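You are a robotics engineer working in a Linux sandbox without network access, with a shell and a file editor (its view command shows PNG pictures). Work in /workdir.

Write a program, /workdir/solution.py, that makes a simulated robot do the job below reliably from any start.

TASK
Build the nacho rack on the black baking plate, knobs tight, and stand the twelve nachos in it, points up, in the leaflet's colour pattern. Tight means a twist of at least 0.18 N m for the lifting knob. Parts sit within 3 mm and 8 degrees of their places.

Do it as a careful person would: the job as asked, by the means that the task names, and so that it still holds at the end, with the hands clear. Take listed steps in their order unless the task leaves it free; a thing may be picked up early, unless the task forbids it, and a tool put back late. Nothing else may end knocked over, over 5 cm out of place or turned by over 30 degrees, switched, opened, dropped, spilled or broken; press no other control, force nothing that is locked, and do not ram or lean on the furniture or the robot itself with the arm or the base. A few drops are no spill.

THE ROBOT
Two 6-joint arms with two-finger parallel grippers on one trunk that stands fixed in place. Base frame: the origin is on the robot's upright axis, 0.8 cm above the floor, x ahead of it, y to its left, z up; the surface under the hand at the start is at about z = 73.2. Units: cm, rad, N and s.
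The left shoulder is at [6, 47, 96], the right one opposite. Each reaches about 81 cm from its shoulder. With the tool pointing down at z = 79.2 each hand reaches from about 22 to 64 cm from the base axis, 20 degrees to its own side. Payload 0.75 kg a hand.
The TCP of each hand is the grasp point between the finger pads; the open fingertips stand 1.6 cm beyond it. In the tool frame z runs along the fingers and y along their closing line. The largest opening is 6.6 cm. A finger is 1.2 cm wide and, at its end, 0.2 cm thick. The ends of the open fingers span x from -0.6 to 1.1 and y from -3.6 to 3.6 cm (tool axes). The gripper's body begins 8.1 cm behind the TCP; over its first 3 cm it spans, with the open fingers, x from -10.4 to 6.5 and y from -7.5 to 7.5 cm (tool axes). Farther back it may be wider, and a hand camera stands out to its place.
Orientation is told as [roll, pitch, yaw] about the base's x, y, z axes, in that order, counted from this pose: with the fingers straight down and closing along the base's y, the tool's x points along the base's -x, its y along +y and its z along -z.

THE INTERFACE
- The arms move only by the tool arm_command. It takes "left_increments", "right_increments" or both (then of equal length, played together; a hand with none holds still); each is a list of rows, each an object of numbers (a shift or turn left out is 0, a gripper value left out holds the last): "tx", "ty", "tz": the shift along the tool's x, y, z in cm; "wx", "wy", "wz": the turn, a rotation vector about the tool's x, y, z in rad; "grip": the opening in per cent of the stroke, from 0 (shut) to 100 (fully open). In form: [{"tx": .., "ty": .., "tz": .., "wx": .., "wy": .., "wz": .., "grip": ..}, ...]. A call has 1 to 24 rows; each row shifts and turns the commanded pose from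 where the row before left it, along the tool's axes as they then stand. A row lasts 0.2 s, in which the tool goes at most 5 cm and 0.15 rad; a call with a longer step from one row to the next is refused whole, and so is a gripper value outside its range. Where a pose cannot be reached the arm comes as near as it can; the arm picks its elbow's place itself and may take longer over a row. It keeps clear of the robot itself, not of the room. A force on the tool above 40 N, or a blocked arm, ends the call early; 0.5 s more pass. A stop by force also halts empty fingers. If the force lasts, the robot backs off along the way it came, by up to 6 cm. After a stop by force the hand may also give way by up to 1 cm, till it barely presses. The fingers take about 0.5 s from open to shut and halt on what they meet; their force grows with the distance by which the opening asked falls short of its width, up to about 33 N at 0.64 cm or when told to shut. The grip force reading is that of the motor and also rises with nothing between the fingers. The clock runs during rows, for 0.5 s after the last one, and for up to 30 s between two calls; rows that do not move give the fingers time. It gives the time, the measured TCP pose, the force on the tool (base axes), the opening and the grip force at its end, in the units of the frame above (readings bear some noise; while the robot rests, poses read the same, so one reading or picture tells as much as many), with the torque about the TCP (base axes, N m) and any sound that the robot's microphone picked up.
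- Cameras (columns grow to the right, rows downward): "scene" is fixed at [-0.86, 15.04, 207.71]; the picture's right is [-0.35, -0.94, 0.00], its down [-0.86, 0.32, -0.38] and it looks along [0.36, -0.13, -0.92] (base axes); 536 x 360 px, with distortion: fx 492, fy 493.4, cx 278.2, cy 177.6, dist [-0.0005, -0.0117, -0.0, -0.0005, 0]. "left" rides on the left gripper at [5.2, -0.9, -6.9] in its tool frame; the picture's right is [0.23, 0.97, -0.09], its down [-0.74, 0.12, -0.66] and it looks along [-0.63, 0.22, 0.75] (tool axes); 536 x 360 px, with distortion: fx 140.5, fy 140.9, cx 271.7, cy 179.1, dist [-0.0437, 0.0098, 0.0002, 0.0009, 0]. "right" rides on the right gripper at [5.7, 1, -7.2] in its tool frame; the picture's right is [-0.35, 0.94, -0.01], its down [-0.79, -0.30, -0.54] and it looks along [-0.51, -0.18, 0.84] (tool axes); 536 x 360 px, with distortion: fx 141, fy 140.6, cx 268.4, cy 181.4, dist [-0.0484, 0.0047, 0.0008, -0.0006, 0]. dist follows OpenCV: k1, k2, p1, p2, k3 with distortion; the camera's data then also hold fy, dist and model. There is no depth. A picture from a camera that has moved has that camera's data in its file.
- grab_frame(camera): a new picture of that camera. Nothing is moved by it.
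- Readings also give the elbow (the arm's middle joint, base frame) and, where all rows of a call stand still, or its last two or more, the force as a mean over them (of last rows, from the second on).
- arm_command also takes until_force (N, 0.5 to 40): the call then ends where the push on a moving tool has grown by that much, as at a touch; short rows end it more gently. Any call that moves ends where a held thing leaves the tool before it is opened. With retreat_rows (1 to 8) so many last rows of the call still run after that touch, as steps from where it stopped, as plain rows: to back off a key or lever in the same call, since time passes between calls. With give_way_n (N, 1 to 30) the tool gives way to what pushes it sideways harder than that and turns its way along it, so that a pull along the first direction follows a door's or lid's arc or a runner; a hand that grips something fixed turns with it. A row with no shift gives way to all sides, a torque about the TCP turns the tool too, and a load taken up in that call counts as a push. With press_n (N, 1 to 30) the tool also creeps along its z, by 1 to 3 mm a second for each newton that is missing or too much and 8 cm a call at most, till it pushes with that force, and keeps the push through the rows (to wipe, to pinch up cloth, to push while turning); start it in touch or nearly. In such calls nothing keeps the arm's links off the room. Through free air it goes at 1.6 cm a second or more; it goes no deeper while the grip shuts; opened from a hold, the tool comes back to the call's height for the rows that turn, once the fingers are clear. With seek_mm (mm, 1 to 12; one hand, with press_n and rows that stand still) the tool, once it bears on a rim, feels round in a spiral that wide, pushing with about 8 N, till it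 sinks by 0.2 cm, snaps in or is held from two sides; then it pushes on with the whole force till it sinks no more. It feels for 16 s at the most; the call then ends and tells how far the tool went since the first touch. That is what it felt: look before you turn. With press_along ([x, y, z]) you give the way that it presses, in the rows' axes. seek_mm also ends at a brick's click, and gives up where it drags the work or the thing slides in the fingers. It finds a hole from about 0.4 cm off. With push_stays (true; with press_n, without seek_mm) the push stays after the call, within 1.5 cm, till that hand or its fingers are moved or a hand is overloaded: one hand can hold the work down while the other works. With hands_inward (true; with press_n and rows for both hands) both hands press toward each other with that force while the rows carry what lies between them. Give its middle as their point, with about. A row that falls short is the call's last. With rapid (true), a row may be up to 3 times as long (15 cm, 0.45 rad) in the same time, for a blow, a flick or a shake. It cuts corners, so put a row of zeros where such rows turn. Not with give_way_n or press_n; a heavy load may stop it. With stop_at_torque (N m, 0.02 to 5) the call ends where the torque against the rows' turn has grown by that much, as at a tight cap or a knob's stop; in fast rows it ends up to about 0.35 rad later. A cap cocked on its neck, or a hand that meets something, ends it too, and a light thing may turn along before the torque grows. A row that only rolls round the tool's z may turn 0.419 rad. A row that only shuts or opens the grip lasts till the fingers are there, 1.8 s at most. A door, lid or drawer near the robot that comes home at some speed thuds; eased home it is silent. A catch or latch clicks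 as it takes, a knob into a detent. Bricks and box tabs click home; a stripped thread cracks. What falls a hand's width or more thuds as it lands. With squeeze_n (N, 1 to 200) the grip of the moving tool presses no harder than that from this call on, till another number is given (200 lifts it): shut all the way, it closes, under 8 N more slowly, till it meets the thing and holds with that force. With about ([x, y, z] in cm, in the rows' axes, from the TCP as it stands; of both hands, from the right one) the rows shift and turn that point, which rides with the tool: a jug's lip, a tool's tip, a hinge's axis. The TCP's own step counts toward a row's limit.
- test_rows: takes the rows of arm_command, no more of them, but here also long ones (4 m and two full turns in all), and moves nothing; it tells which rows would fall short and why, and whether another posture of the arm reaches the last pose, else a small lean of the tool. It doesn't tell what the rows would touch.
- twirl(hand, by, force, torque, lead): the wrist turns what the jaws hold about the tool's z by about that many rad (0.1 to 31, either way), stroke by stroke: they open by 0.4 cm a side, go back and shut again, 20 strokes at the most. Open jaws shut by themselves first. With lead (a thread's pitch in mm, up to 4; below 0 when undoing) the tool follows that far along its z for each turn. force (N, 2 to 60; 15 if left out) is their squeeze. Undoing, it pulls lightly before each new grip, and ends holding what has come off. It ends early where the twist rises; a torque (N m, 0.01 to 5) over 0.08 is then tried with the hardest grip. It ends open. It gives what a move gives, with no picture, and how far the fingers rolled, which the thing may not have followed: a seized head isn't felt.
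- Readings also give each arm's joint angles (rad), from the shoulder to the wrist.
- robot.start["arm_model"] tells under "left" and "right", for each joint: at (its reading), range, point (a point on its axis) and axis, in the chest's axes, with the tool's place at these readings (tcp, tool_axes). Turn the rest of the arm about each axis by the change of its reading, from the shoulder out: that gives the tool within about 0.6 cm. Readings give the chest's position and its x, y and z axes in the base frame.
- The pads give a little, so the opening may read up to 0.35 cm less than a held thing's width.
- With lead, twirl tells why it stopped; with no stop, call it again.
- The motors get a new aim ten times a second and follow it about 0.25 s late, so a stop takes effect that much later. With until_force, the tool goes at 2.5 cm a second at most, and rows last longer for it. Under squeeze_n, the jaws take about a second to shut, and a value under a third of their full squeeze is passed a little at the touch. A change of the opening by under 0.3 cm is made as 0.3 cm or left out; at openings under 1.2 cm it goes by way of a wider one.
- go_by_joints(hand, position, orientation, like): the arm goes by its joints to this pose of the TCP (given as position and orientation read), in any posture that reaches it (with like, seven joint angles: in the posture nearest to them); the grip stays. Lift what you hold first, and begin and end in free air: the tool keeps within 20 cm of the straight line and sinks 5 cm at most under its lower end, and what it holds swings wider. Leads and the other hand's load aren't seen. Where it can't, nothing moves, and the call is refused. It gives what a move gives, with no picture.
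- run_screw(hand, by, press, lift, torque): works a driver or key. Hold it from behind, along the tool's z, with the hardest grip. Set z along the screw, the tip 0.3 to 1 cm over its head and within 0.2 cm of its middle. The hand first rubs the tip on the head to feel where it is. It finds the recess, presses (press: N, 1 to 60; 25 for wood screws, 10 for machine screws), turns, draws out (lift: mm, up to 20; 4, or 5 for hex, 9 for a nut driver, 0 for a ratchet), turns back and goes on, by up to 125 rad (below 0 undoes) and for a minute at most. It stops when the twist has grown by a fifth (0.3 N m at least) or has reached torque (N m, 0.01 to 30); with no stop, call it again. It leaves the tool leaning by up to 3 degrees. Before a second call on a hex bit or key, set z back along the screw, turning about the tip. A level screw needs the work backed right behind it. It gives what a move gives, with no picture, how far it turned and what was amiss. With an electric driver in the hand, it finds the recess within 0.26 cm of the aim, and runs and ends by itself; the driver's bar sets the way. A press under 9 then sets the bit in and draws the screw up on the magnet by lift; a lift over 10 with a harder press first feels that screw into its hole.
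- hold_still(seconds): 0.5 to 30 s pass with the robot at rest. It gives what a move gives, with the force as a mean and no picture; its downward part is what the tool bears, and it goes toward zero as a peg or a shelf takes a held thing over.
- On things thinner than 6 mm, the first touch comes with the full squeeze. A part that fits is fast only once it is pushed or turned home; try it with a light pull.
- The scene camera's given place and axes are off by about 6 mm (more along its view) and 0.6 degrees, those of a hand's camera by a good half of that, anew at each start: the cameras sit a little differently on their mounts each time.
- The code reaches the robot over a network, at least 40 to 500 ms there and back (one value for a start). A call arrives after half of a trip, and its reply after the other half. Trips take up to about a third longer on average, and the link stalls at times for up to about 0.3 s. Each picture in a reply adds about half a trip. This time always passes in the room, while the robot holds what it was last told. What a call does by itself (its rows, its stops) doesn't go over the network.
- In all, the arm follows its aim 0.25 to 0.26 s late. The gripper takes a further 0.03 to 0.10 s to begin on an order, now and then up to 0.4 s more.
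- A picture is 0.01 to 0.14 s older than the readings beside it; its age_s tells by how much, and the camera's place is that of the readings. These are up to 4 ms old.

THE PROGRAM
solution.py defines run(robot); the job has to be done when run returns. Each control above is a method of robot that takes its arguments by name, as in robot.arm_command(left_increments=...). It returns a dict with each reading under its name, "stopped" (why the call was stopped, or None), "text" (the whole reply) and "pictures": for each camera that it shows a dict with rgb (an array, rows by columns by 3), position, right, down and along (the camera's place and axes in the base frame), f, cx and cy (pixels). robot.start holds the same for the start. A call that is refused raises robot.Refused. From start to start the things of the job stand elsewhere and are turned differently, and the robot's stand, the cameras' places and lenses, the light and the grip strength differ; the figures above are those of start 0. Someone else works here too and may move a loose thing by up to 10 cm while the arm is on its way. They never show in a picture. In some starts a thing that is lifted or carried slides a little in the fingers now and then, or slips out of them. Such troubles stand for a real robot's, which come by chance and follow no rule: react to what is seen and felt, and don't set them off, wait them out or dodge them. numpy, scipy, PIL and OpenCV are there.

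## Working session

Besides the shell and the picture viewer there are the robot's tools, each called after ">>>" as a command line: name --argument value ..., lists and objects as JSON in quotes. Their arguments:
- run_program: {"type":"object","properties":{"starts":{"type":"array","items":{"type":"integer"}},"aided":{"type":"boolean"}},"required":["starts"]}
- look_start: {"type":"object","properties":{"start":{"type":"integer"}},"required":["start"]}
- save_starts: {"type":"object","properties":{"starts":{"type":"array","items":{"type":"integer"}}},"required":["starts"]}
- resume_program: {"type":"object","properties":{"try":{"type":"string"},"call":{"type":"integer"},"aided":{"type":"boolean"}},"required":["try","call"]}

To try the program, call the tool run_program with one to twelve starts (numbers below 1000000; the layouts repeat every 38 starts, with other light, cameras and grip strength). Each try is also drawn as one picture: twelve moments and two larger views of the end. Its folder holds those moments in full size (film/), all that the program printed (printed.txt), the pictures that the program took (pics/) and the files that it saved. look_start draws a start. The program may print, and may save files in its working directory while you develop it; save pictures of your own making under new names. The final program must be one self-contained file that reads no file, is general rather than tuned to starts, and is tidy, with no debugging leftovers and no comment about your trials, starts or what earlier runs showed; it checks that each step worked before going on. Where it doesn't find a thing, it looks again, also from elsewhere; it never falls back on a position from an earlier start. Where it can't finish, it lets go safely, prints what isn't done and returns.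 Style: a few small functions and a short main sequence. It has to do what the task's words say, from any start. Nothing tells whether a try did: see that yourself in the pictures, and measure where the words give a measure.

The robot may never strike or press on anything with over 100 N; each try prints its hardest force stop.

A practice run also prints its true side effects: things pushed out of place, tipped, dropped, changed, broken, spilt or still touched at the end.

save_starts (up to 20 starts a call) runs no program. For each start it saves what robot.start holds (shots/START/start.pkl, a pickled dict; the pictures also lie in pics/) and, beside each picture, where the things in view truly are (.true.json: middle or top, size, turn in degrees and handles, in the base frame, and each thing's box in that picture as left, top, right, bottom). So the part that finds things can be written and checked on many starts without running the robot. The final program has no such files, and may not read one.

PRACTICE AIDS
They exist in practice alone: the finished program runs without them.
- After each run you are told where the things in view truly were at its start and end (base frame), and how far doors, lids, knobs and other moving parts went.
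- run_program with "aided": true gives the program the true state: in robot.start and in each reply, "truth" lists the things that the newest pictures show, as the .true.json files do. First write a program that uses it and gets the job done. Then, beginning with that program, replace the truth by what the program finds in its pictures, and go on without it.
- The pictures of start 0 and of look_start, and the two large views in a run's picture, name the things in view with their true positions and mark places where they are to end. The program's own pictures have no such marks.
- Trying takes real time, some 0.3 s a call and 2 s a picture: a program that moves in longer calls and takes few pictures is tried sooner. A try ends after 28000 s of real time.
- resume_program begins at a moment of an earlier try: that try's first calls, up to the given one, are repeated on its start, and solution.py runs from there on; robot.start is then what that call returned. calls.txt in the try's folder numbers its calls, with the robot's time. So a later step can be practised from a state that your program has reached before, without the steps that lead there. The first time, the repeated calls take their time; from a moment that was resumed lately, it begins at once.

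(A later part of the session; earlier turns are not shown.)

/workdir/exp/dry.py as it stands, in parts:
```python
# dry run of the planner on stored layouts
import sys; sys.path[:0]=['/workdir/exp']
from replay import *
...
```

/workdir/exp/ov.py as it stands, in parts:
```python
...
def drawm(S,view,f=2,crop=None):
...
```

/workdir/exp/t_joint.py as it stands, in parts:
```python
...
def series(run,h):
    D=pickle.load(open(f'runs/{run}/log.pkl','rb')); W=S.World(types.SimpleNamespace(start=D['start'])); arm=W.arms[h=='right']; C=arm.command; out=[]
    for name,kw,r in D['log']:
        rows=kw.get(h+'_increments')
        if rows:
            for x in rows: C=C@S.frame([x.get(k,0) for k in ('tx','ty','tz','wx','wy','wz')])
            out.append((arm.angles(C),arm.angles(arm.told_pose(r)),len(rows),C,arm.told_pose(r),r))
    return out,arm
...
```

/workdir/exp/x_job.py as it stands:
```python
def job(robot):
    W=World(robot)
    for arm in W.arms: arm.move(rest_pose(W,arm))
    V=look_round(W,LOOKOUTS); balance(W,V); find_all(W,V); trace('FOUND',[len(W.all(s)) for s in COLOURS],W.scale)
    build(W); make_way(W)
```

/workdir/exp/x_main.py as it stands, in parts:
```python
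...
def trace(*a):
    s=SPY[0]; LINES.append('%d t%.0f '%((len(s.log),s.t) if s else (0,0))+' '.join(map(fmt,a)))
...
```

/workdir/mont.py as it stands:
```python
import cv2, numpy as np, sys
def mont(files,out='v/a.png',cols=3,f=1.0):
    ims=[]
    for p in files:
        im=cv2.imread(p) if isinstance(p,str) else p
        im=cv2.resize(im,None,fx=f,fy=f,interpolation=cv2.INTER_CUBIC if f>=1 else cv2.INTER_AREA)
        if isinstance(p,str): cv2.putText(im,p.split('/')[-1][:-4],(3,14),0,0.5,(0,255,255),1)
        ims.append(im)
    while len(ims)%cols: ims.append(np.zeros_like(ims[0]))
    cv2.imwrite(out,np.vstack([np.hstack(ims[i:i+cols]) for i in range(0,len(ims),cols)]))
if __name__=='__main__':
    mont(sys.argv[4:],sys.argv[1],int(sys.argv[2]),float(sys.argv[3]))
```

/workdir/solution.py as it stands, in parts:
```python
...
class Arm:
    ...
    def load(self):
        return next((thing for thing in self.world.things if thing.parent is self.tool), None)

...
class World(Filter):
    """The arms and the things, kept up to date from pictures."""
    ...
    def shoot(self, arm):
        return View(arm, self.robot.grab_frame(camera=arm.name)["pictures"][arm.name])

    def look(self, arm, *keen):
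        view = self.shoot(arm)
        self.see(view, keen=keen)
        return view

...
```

>>> run_program --starts '[1]' --aided true

```text
start 1: the program ran to its end; ended at 1162 s after 667 calls; force stops 0; side effects: nr chip9 is still touched; picture: runs/012_start1/film.png
truly, at the start (base frame, cm): baking plate middle [54.6, -0.2, 77.0], turned -81.0 degrees; slotted rail middle [28.5, 16.4, 75.6], turned -85.0 degrees; slotted rail middle [33.8, -11.1, 75.6], turned -97.0 degrees; slotted rail middle [36.2, 14.3, 75.6], turned 100.0 degrees; slotted rail middle [40.3, -9.9, 75.6], turned 82.0 degrees; clamp bar middle [41.1, 44.8, 75.2], turned -3.0 degrees; clamp bar middle [42.0, -27.7, 75.2], turned -75.0 degrees; spinach nacho middle [56.7, -27.1, 77.6], turned -87.0 degrees; spinach nacho middle [60.8, -26.8, 77.6], turned -87.0 degrees; spinach nacho middle [49.5, 28.7, 77.6], turned 98.0 degrees; spinach nacho middle [64.9, -26.6, 77.6], turned 93.0 degrees; beetroot nacho middle [50.5, 21.4, 77.6], turned 98.0 degrees; beetroot nacho middle [45.5, 28.1, 77.6], turned -82.0 degrees; beetroot nacho middle [46.5, 20.8, 77.6], turned 99.0 degrees; beetroot nacho middle [53.5, 29.3, 77.6], turned 99.0 degrees; corn nacho middle [64.4, -19.2, 77.6], turned 94.0 degrees
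truly, at the end (base frame, cm): baking plate middle [42.3, 1.0, 77.0], turned -84.0 degrees; slotted rail middle [36.5, 0.4, 76.4], turned -84.0 degrees; slotted rail middle [40.4, 0.8, 76.4], turned -84.0 degrees; slotted rail middle [44.2, 1.2, 76.4], turned 96.0 degrees; slotted rail middle [48.1, 1.6, 76.4], turned 95.0 degrees; clamp bar middle [41.2, 11.1, 77.6], turned -84.0 degrees; clamp bar middle [43.3, -9.0, 77.6], turned -84.0 degrees; spinach nacho middle [55.5, -27.8, 77.6], turned -84.0 degrees; spinach nacho middle [59.5, -27.4, 77.6], turned -84.0 degrees; spinach nacho middle [48.0, 1.6, 80.5], turned 89.0 degrees; spinach nacho middle [63.6, -27.0, 77.6], turned 96.0 degrees; beetroot nacho middle [45.4, 28.3, 77.6], turned -84.0 degrees; beetroot nacho middle [45.5, 5.5, 77.3], turned 119.0 degrees; corn nacho middle [63.1, -19.7, 77.6], turned 96.0 degrees; corn nacho middle [58.7, -20.1, 77.6], turned -84.0 degrees; corn nacho middle [54.3, 21.9, 77.6], turned -84.0 degrees
EXC Trouble('the green nacho does not go into its place')
calls 667 t 1162 cpu 57
```

```bash
cd /workdir; grep -v -e " see " -e " close " -e " lower " runs/012_start1/trace.txt | cut -c1-330 | grep -v "^left_\|^right_\|^time_s" | head -120
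```

```text
36 t63 FOUND (1 2 4 2 2 4 4 4) 1.03
36 t63 PLATE [54.43 -0.52 74.59] [40.93 1.48 74.59] -81.86 82.99 0.48
36 t63 CARRY rail [33.56 -11.35 74.59] to [44.00 -36.00 74.59] right 0.16 [-0.00 0.00 2.03] [0.00 0.00 -1.00]
47 t88 grip 1.66
60 t103 miss 0.10 [-0.06 -0.01 0.01 -0.13 0.40 0.01]
63 t108 left 0.10
63 t108 CARRY rail [36.11 14.20 74.60] to [36.00 28.00 74.60] left 0.21 [-0.00 0.00 2.03] [0.00 0.00 -1.00]
73 t124 grip 1.66
85 t137 miss 0.18 [-0.03 0.16 0.02 -0.13 -0.01 0.05]
88 t142 left 0.28
88 t142 CARRY rail [40.08 -10.18 74.63] to [40.00 -18.00 74.63] right 0.21 [-0.00 0.00 2.03] [0.00 0.00 -1.00]
98 t158 grip 1.66
110 t173 miss 0.06 [0.00 -0.03 0.03 -0.19 -0.12 0.00]
113 t177 left 0.07
134 t205 post 0.58
135 t207 post 0.58
136 t212 drawn (([4.80 -5.20 -6.80] [-0.07 -0.23 -0.33 -0.17 0.48 0.21]) ([5.70 6.00 -5.10] [0.47 0.21 -0.45 -0.33 -0.72 -0.13]))
144 t222 CARRY rail [28.43 16.28 74.66] to [35.41 0.36 75.38] left 0.17 [-0.00 0.00 2.03] [0.00 0.00 -1.00]
156 t242 grip 1.66
179 t266 miss 0.23 [0.05 0.03 0.12 -0.40 0.47 0.11]
182 t270 left 0.06
182 t270 CARRY rail [43.89 -36.03 74.67] to [39.24 0.99 75.39] right 0.18 [-3.00 0.00 2.03] [0.00 0.00 -1.00]
193 t290 grip 1.73
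205 t305 miss 0.13 [-0.05 0.05 0.05 2.88 -0.00 0.13]
208 t309 left 0.07
208 t309 CARRY rail [36.20 27.97 74.68] to [43.09 1.66 75.40] left 0.22 [-3.00 0.00 2.03] [0.00 0.00 -1.00]
220 t328 grip 1.73
246 t356 miss 1.06 [0.07 0.00 1.05 -0.16 0.05 -0.21]
260 t370 miss 0.11 [0.01 -0.05 0.07 -0.43 0.15 -0.04]
263 t374 left 0.08
263 t374 CARRY rail [39.93 -18.00 74.68] to [46.91 2.32 75.40] right 0.94 [-3.09 0.00 2.22] [0.34 0.00 -0.94]
276 t395 grip 1.73
289 t412 miss 0.21 [-0.04 0.09 0.05 2.33 0.47 -0.10]
292 t417 left 0.06
292 t417 CARRY bar [41.69 -27.98 74.70] to [42.87 -8.62 77.05] right 0.16 [-0.00 0.00 1.73] [0.00 0.00 -1.00]
305 t437 grip 1.73
326 t459 miss 0.25 [0.05 0.06 0.10 -1.29 0.84 -0.10]
329 t463 left 0.08
329 t463 CARRY bar [41.23 44.62 74.70] to [39.47 11.32 77.05] left 0.30 [-0.00 0.00 1.73] [0.00 0.00 -1.00]
341 t484 grip 1.73
367 t513 miss 0.31 [0.01 -0.07 0.21 0.22 0.78 -0.17]
370 t518 left 0.10
370 t518 CARRY knob [29.47 37.65 74.72] to [39.50 11.33 77.89] left 0.14 [-0.00 0.00 2.93] [0.00 -0.00 -1.00]
381 t540 grip 2.48
400 t561 knob [0.00 0.00 0.45 0.60 1.00 0.16]
401 t622 time_s: 621.8
402 t688 time_s: 687.9
403 t773 !! twirl time_s: 772.9 | left_position: [40.07, 10.97, 82.62] | left_orientation: [-0.022, 0.044, -2.014] | left_ft_force: [0.1, 1.8, 0.2] | left_mean force: [-1.18, 1.45, 0.61] | left_moment: [-0.06, -0.12, 0.0] | left_w ()
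403 t773 time_s: 772.9
406 t776 left 1.15
406 t776 CARRY knob [59.31 -39.43 74.72] to [42.90 -8.66 77.89] right 0.14 [-0.00 0.00 2.93] [0.00 0.00 -1.00]
415 t793 grip 2.48
429 t810 knob [-0.07 -0.00 0.52 -0.39 1.96 1.40]
430 t866 !! twirl time_s: 865.8 | left_position: [33.89, 36.37, 96.83] | left_orientation: [0.033, 0.019, -1.103] | left_ft_force: [4.1, -1.8, 0.8] | left_moment: [0.04, 0.14, -0.03] | left_width: 4.39 | left_gripper_force: 0.0 | le ()
430 t866 time_s: 865.8
433 t869 left 0.39
433 t869 BOARD [60.22 -23.52 74.72] [57.22 -25.52 74.72] -0.00 0.33 [0.84 -0.50 -0.22 -0.00 -0.48 -0.87 0.13 0.00 -0.26 0.00 -0.97 3.43]
444 t889 slid [5.90 2.60 8.70] [-0.83 0.59 -0.12 1.73 1.77 -1.33]
446 t892 board [-1.05 1.56 -0.00 0.00 0.00 1.45]
446 t892 CARRY red nacho [46.58 20.66 75.31] to [46.84 7.78 75.85] left 0.20 [-0.00 0.00 3.23] [0.00 0.00 -1.00]
457 t909 grip 0.14
472 t926 miss 1.18 [0.10 -0.09 0.97 -2.72 4.38 0.41]
482 t938 miss 0.87 [-0.02 0.15 0.79 0.03 -1.29 0.31]
493 t950 miss 0.38 [0.11 0.23 0.24 0.27 -0.99 0.09]
496 t954 left 0.00
496 t954 CARRY yellow nacho [54.40 -21.12 75.26] to [48.35 -4.25 75.84] right 0.59 [-0.09 0.00 3.35] [-0.17 0.00 -0.98]
506 t973 grip 0.11
516 t989 miss 0.38 [-0.08 0.27 0.21 -0.08 0.05 -0.77]
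519 t993 left 0.00
519 t993 CARRY green nacho [49.75 28.25 75.32] to [47.63 1.74 75.84] left 0.74 [-0.09 0.00 3.42] [0.34 0.00 -0.94]
534 t1015 grip 0.11
549 t1032 miss 1.36 [0.20 0.28 1.28 0.70 -0.68 0.30]
560 t1045 miss 1.39 [0.13 0.29 1.33 1.13 0.77 0.94]
571 t1057 miss 1.47 [0.30 0.29 1.41 -0.07 -0.06 0.28]
611 t1100 miss 2.17 [0.40 -0.15 1.77 -3.56 -8.15 -1.86]
626 t1115 miss 1.70 [0.23 -0.07 1.39 0.43 6.32 1.35]
643 t1134 miss 1.63 [0.05 0.03 1.18 -2.44 10.04 2.12]
666 t1159 miss 1.77 [-0.08 -0.16 1.55 -1.74 4.50 0.78]
667 t1162 Traceback (most recent call last):
  File "solution.py", line 1457, in run
    try: job(robot)
         ~~~^^^^^^^
  File "solution.py", line 1466, in job
    build(W); make_way(W)
    ~~~~~^^^
  File "solution.py", line 1431, in build
    fill(world, step)
    ~~~~^^^^^^^^^^^^^
  File "solution.py", line 1421, in fill
    carry(world, thing, way)
    ~~~~~^^^^^^^^^^^^^^^^^^^
  File "solution.py", line 1230, in carry
    (screw_on if thing.shape is KNOB and place.depth else set_down)(arm, thing, place)
    ~~~~~~~~~~~~~~~~~~~~~~~~~~~~~~~~~~~~~~~~~~~~~~~~~~~~~~~~~~~~~~~^^^^^^^^^^^^^^^^^^^
  File "solution.py", line 1183, in set_down
    raise Trouble(f"the {thing.shape.name} does not go into its place")
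<run_path>.Trouble: the green nacho does not go into its place
```

View /workdir/runs/012_start1/film.png

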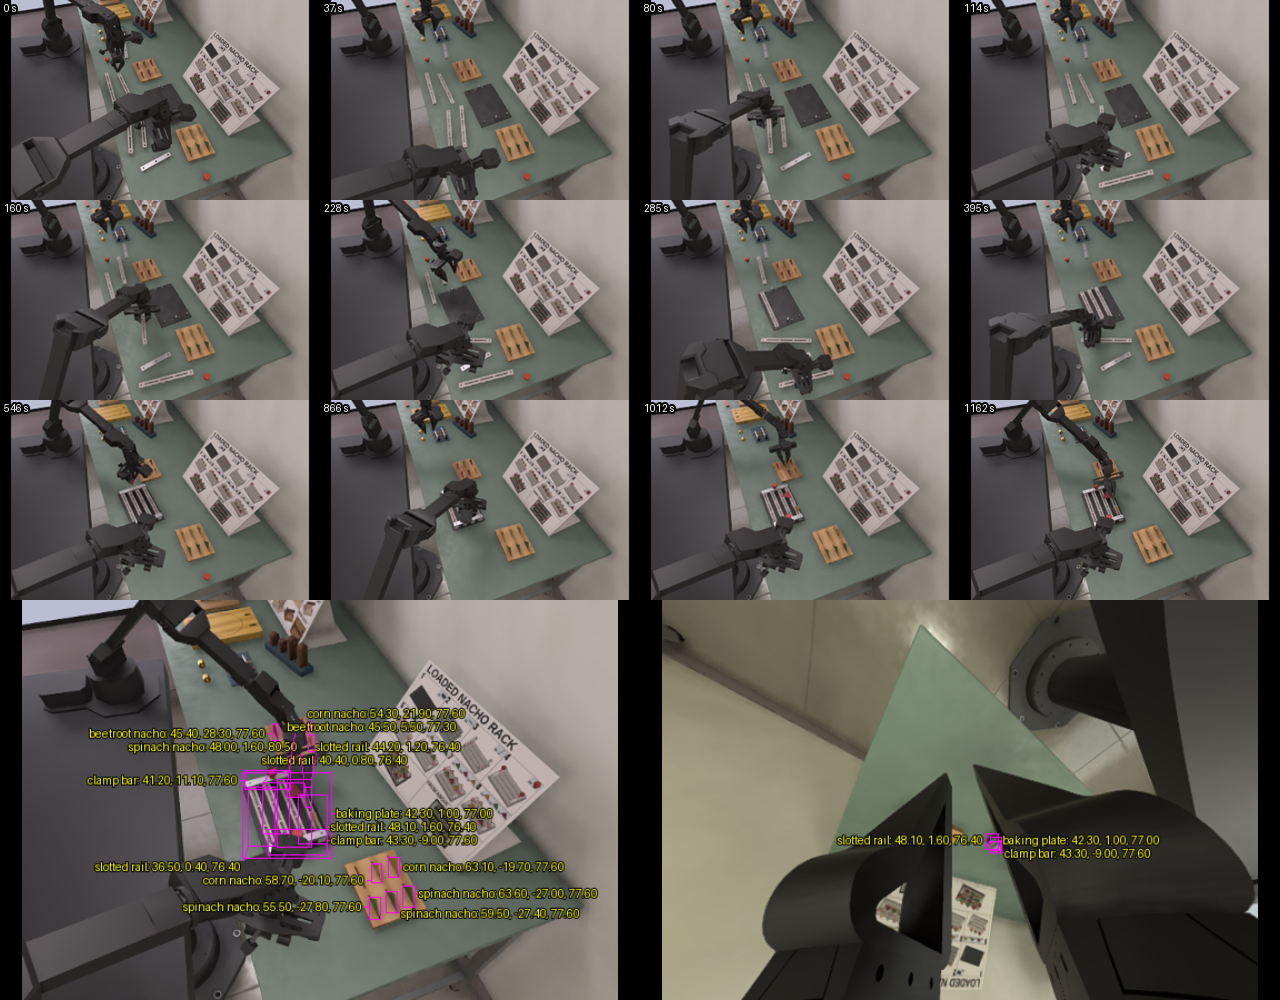

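```bash
cd /workdir && ls runs/012_start1 | head; cp solution.py runs/012_start1/sol_used.py; cat > /tmp/t.py <<'E'
import pickle,numpy as np
D=pickle.load(open('runs/012_start1/log.pkl','rb'))['log']; last=None
for i,(n,kw,r) in enumerate(D):
    if n=='twirl': print(i,[l for l in r['text'].split('\n') if not l.startswith(('left_','right_','chest','truth'))],r['stopped'],[k for k in r if not k.startswith(('left_','right_'))],r[kw['hand']+'_position'],r[kw['hand']+'_width'])
    for t in r.get('truth') or []:
        if 'plate' in t['name'] and (t['centre'],t['yaw'])!=last: last=(t['centre'],t['yaw']); print(i,last)
names={t['name'] for n,kw,r in D for t in r.get('truth') or []}; print(names)
last={}
for i,(n,kw,r) in enumerate(D):
    for t in r.get('truth') or []:
        if 'knob' in t['name'] and i>385:
            k=t['centre'][1]>0
            if last.get(k)!=t['centre']: last[k]=t['centre']; print(i,t['centre'],t['foot_top_z'])
E
python /tmp/t.py; sed -n '/^381 /,/^401 /p' runs/012_start1/trace.txt | grep -v " see " | tail -14
```

```text
calls.txt
film
film.png
log.pkl
pics
printed.txt
solution.py
trace.txt
0 ([54.6, -0.2, 77.0], -81.0)
133 ([54.6, -0.2, 77.0], -82.0)
135 ([41.3, 1.5, 77.0], -80.0)
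400 ['time_s: 621.8', 'fingers rolled: 6.423', 'strokes: 7'] None ['stopped', 'text', 'time_s', 'chest position', 'chest axes', 'fingers rolled', 'strokes', 'truth', 'pictures'] [39.82, 11.24, 81.69] 5.94
401 ['time_s: 687.9', 'fingers rolled: 6.458', 'strokes: 4'] None ['stopped', 'text', 'time_s', 'chest position', 'chest axes', 'fingers rolled', 'strokes', 'truth', 'pictures'] [39.71, 11.41, 81.7] 6.55
402 ['time_s: 772.9', 'fingers rolled: 11.1', 'strokes: 5', 'stopped: the grip shut on nothing'] the grip shut on nothing ['stopped', 'text', 'time_s', 'chest position', 'chest axes', 'fingers rolled', 'strokes', 'truth', 'pictures'] [40.07, 10.97, 82.62] 0.0
402 ([41.9, 1.3, 77.0], -83.0)
426 ([41.9, 1.2, 77.0], -83.0)
429 ['time_s: 865.8', 'fingers rolled: 5.323', 'strokes: 8', 'stopped: the arm has no room for the strokes'] the arm has no room for the strokes ['stopped', 'text', 'time_s', 'chest position', 'chest axes', 'fingers rolled', 'strokes', 'truth', 'pictures'] [42.89, -8.64, 81.78] 2.56
429 ([41.8, 1.2, 77.0], -83.0)
512 ([41.9, 1.2, 77.0], -83.0)
513 ([41.9, 1.3, 77.0], -83.0)
621 ([42.1, 1.1, 77.0], -84.0)
632 ([42.2, 1.1, 77.0], -84.0)
633 ([42.3, 1.0, 77.0], -84.0)
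{'baking plate', 'slotted rail', 'beetroot nacho', 'clamp bar', 'corn nacho', 'spinach nacho'}
387 t548 close 1.35 0.07 [-0.01 0.07 -0.00 -0.24 -0.14 0.20] [-3.60 2.70 1.30]
389 t550 close 0.90 0.14 [-0.09 0.10 -0.00 -0.46 -0.47 0.15] [-2.90 3.90 1.00]
391 t552 close 0.74 0.27 [-0.21 0.16 -0.00 -0.37 -0.37 0.08] [-0.50 0.40 1.40]
392 t553 close 0.29 0.12 [-0.05 0.11 -0.00 -0.58 -0.90 0.12] [-1.20 0.10 1.30]
393 t554 close 0.14 0.11 [-0.03 0.11 -0.00 -0.59 -0.90 0.11] [0.20 -1.40 1.90]
394 t556 close 0.02 0.07 [0.06 0.04 0.00 -0.65 -0.99 0.16] [-0.10 -0.30 2.10]
395 t557 close -0.07 0.05 [0.01 -0.05 0.00 -0.65 -1.00 -0.08] [-0.20 0.10 2.30]
395 t557 lower 1.35 [0.01 -0.05 0.00 -0.65 -1.00 -0.08] [-0.20 0.10 2.30]
396 t558 lower 1.04 [-0.00 -0.02 0.00 -0.66 -1.00 -0.09] [0.00 0.20 1.80]
397 t559 lower 0.74 [-0.05 -0.02 -0.00 -0.66 -0.99 -0.10] [0.20 -0.50 1.50]
398 t560 lower 0.47 [-0.02 -0.02 -0.00 -0.67 -0.99 -0.18] [-0.70 1.60 7.70]
399 t561 lower 0.47 [-0.03 -0.01 -0.00 -0.57 -1.05 -0.12] [-5.20 5.30 13.30]
400 t561 knob [0.00 0.00 0.45 0.60 1.00 0.16]
401 t622 time_s: 621.8
```

```bash
cd /workdir
cat > exp/rp.py <<'E'
# deterministic replay of a logged run with the solution that made it (or SOL=file); overlays at given log indices (1-based as in trace)
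import sys,os,pickle,importlib.util,numpy as np,cv2,time
sys.path[:0]=['/workdir','/workdir/exp']
from ov import draw,drawm
from mont import mont
class End(BaseException): pass
def dec(r):
    r=dict(r)
    if r.get('pictures'): r['pictures']={k:dict(p,rgb=cv2.imdecode(p['rgb'],1)) for k,p in r['pictures'].items()}
    return r
def load(run,sol=None):
    sp=importlib.util.spec_from_file_location('S',sol or os.environ.get('SOL') or f'runs/{run}/solution.py'); S=importlib.util.module_from_spec(sp); sp.loader.exec_module(S)
    return S,pickle.load(open(f'runs/{run}/log.pkl','rb'))
class Robot:
    class Refused(Exception): pass
    def __init__(s,D,end): s.start=D['start']; s.L=D['log']; s.log=[]; s.end=min(end,len(s.L)); s.t=0
    def __getattr__(s,name):
        def f(**kw):
            i=len(s.log)
            if i>=s.end: raise End
            if s.L[i][0]!=name or kw.get('camera')!=s.L[i][1].get('camera'): print('diverged at',i,name,s.L[i][0]); raise End
            s.log.append(0); s.t=s.L[i][2].get('time_s',s.t); return dec(s.L[i][2])
        return f
def replay(S,D,end,hook):
    R=S.SPY[0]=Robot(D,end); look=S.World.look
    def lk(W,arm,*a,**k):
        v=look(W,arm,*a,**k); hook(len(R.log),W,v); return v
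    S.World.look=lk
    try: S.job(R)
    except End: pass
    except S.Trouble as e: print('Trouble',e)
if __name__=='__main__':
    run=sys.argv[1]; idx=list(map(int,sys.argv[2:])); S,D=load(run); ims=[]; f=float(os.environ.get('F',1.5))
    idx=[next((j+1 for j in range(i-1,len(D['log'])) if D['log'][j][0]=='grab_frame'),0) for i in idx]
    def lab(im,i): cv2.putText(im,str(i),(3,18),0,.6,(0,255,255),2); ims.append(im)
    def hook(i,W,v):
        if i in idx: lab(drawm(S,v,f),i)
    if os.environ.get('RAW'):
        for i in idx: lab(cv2.resize(list(dec(D['log'][i-1][2])['pictures'].values())[0]['rgb'][...,::-1],None,fx=f,fy=f,interpolation=cv2.INTER_CUBIC),i)
    else: replay(S,D,max(idx),hook)
    if os.environ.get('CROP','1')=='1': ims=[im[:int(250*f),int(90*f):int(440*f)] for im in ims]
    mont(ims,'v/a.png',int(os.environ.get('C',3)))
E
python exp/rp.py 012_start1 170 320 400 406 429 433 463 493 496
```

```text
(no output)
```

View /workdir/v/a.png

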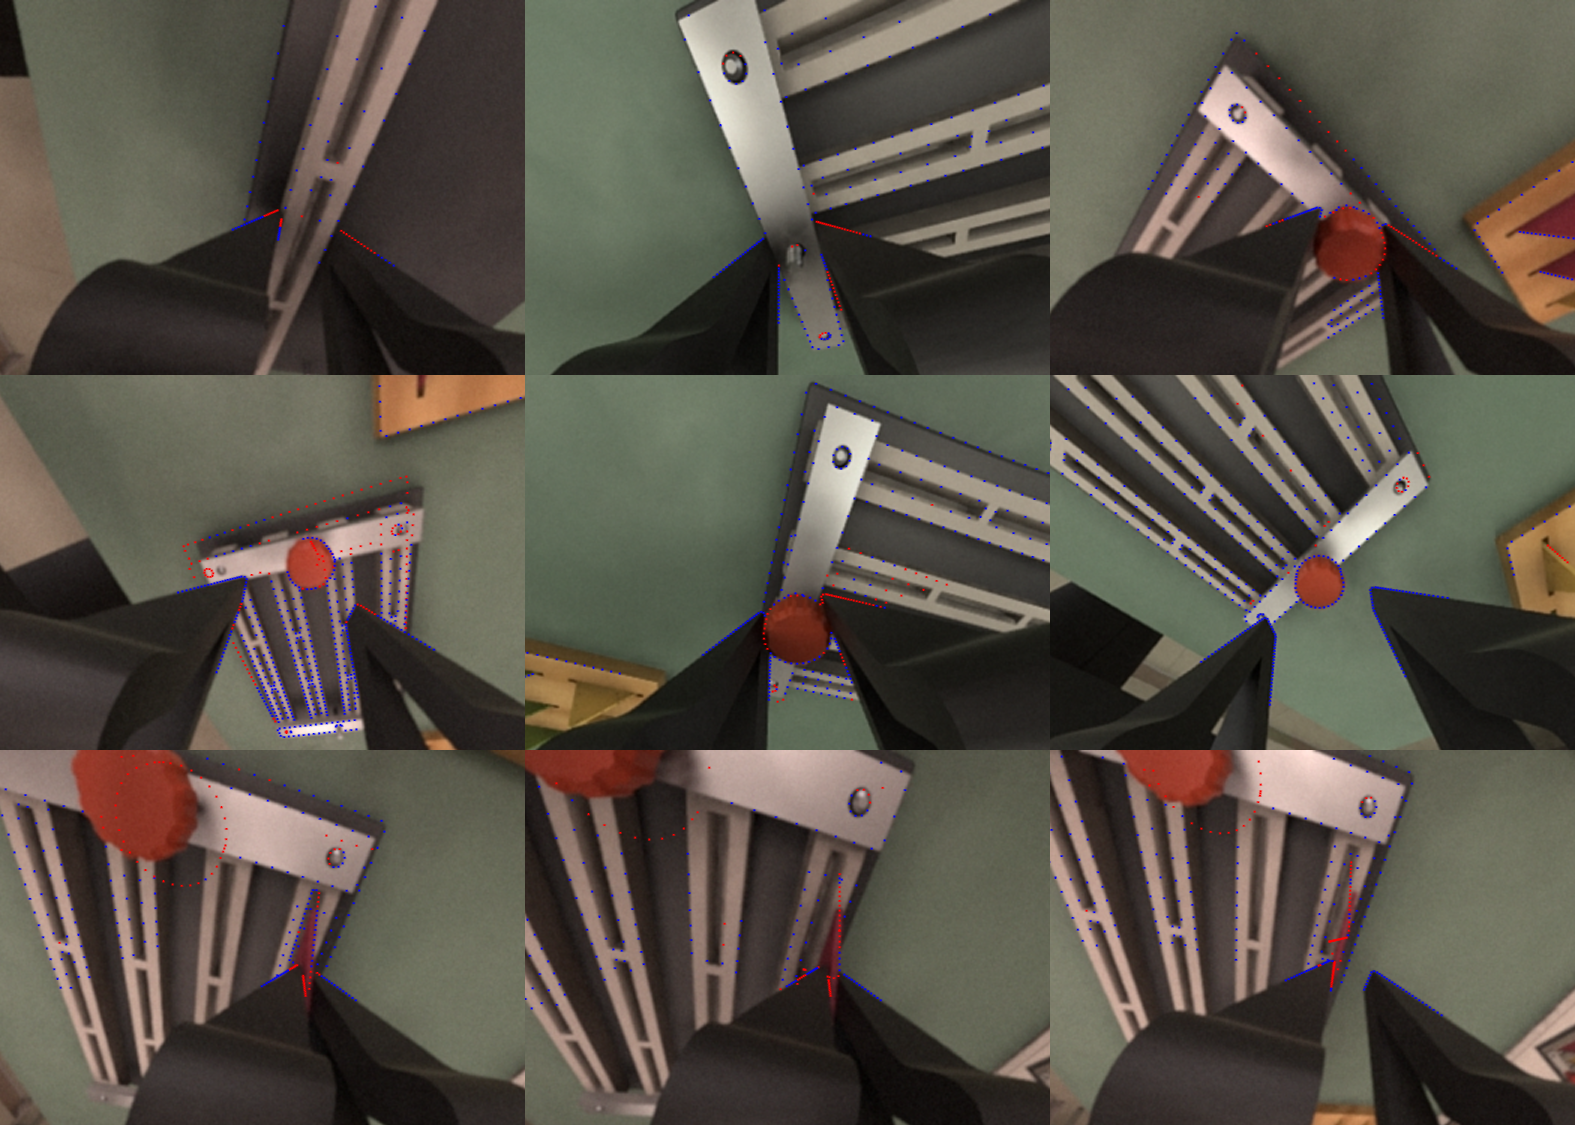

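```bash
cd /workdir && sed -n '368,374p' runs/012_start1/calls.txt | cut -c1-120; python - <<'E'
import re,collections
R=collections.defaultdict(list)
for l in open('runs/012_start1/trace.txt'):
    m=re.match(r'(\d+) t\d+\s+see (.*?) \((\d+) (\S+) (\S+) (\S+)\)',l)
    if m and (int(m[1])<401 or m[2]!='plate') and int(m[1])<550: R[m[2]].append((int(m[1]),int(m[3]),float(m[4]),float(m[5])))
for k,v in R.items(): print(k,len(v),'min count',min(x[1] for x in v),sorted(v,key=lambda x:x[3])[:9])
E
sed -n '/^220 /,/^263 /p' runs/012_start1/trace.txt | grep -v " see "
```

```text
368 515.2 s arm_command
369 517.5 s arm_command
370 517.9 s grab_frame
371 526.7 s arm_command
372 530.0 s arm_command
373 530.3 s grab_frame
374 531.9 s arm_command
rail 63 min count 35 [(277, 109, 0.82, 0.8), (282, 108, 0.81, 0.8), (280, 107, 0.8, 0.81), (168, 36, 0.25, 0.82), (162, 36, 0.25, 0.84), (160, 36, 0.25, 0.85), (79, 36, 0.25, 0.87), (188, 140, 0.97, 0.87), (77, 36, 0.25, 0.88)]
plate 47 min count 0 [(280, 0, 0.0, 0.0), (282, 0, 0.0, 0.0), (309, 0, 0.02, 0.0), (311, 0, 0.02, 0.0), (313, 0, 0.01, 0.0), (315, 0, 0.0, 0.0), (326, 0, 0.01, 0.0), (345, 0, 0.01, 0.0), (347, 0, 0.0, 0.0)]
bar 18 min count 31 [(309, 72, 0.88, 0.66), (311, 72, 0.88, 0.71), (313, 72, 0.88, 0.73), (315, 72, 0.88, 0.74), (367, 33, 0.4, 0.76), (326, 65, 0.79, 0.77), (345, 33, 0.4, 0.77), (347, 33, 0.4, 0.8), (370, 74, 0.9, 0.8)]
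knob 17 min count 29 [(400, 30, 0.5, 0.46), (387, 30, 0.5, 0.5), (382, 30, 0.5, 0.53), (391, 30, 0.5, 0.53), (385, 29, 0.48, 0.55), (389, 30, 0.5, 0.58), (423, 36, 0.6, 0.66), (429, 36, 0.6, 0.66), (421, 37, 0.62, 0.69)]
board 9 min count 21 [(525, 40, 0.44, 0.88), (446, 72, 0.8, 0.95), (523, 45, 0.5, 0.95), (437, 55, 0.61, 1.0), (439, 43, 0.48, 1.0), (450, 29, 0.32, 1.0), (452, 21, 0.23, 1.0), (500, 28, 0.31, 1.0), (502, 23, 0.26, 1.0)]
red nacho 12 min count 15 [(496, 39, 0.51, 0.12), (493, 27, 0.35, 0.18), (465, 39, 0.51, 0.22), (482, 22, 0.29, 0.36), (458, 15, 0.19, 0.37), (472, 20, 0.26, 0.47), (484, 61, 0.79, 0.64), (474, 47, 0.61, 0.66), (461, 37, 0.48, 0.74)]
yellow nacho 6 min count 15 [(507, 15, 0.19, 0.3), (500, 43, 0.56, 0.38), (516, 17, 0.22, 0.4), (510, 36, 0.47, 0.62), (502, 34, 0.44, 0.73), (519, 38, 0.49, 0.86)]
green nacho 7 min count 12 [(535, 12, 0.16, 0.27), (542, 39, 0.51, 0.7), (549, 38, 0.49, 0.73), (523, 44, 0.57, 0.76), (525, 39, 0.51, 0.83), (538, 39, 0.51, 0.83), (540, 38, 0.49, 0.84)]
220 t328 grip 1.73
224 t334 close 2.04 0.12 [-0.03 0.10 -0.00 -0.25 0.09 0.15] [0.50 -1.50 1.50]
226 t336 close 1.18 0.17 [0.04 0.13 0.00 -0.07 -0.25 0.16] [-2.40 3.80 0.40]
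228 t338 close 0.53 0.20 [0.05 0.15 0.00 0.07 -0.47 0.20] [-4.30 6.40 0.10]
230 t340 close 0.40 0.22 [-0.22 -0.01 0.00 -0.32 0.18 -0.08] [0.80 -0.70 0.50]
231 t341 close 0.19 0.16 [-0.09 -0.10 0.00 -0.13 0.08 -0.19] [-2.10 2.20 0.70]
232 t342 close 0.12 0.13 [-0.06 -0.10 0.00 -0.14 0.08 -0.08] [-0.10 0.80 1.10]
233 t344 close -0.17 0.20 [0.14 0.14 0.00 0.41 -0.45 0.04] [-4.60 5.00 0.30]
235 t346 close 1.57 0.13 [0.01 -0.10 0.00 -0.12 -0.26 -0.16] [0.50 -1.10 1.80]
237 t347 close 1.14 0.12 [0.05 -0.08 0.00 -0.08 -0.33 -0.18] [-0.20 -0.10 2.30]
239 t349 close 0.79 0.13 [0.06 -0.08 0.00 -0.07 -0.33 -0.17] [0.20 -0.90 2.30]
241 t351 close 0.32 0.10 [-0.01 0.05 0.00 0.19 -0.17 0.31] [0.80 -1.30 1.50]
242 t353 close -0.13 0.16 [0.09 0.12 0.00 0.47 -0.48 0.05] [-4.00 5.50 1.50]
242 t353 lower 1.20 [0.09 0.12 0.00 0.47 -0.48 0.05] [-4.00 5.50 1.50]
243 t354 lower 1.14 [-0.11 0.04 0.00 0.20 -0.07 -0.02] [-0.50 -0.10 1.30]
244 t355 lower 1.05 [-0.08 0.02 -0.00 0.20 -0.06 0.21] [-1.90 3.00 5.20]
245 t356 lower 1.05 [-0.08 0.01 0.00 0.20 0.05 0.20] [-7.00 7.40 9.50]
246 t356 miss 1.06 [0.07 0.00 1.05 -0.16 0.05 -0.21]
248 t359 close 1.59 0.09 [0.07 -0.03 0.00 -0.04 -0.19 -0.13] [0.70 -1.10 1.30]
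250 t361 close 1.19 0.09 [0.07 -0.04 0.00 -0.00 -0.25 -0.12] [0.10 1.10 1.20]
252 t362 close 0.73 0.09 [0.04 -0.06 0.00 0.00 -0.25 -0.13] [-0.70 0.40 1.10]
254 t364 close 0.38 0.10 [0.00 -0.07 0.00 -0.01 -0.20 -0.14] [0.60 0.30 1.60]
255 t366 close 0.06 0.09 [0.08 0.00 0.00 0.19 -0.32 0.25] [0.10 -0.20 1.10]
256 t367 close -0.13 0.06 [0.04 0.00 0.00 0.14 -0.20 0.24] [0.50 -1.10 1.30]
256 t367 lower 1.19 [0.04 0.00 0.00 0.14 -0.20 0.24] [0.50 -1.10 1.30]
257 t368 lower 1.00 [0.04 0.01 0.00 0.20 -0.21 0.11] [-2.70 3.20 3.00]
258 t369 lower 0.54 [-0.04 0.03 0.00 0.20 -0.05 -0.03] [-3.00 2.50 1.10]
259 t370 lower 0.09 [-0.01 0.12 0.00 0.53 -0.18 -0.04] [-5.20 6.00 1.70]
260 t370 miss 0.11 [0.01 -0.05 0.07 -0.43 0.15 -0.04]
```

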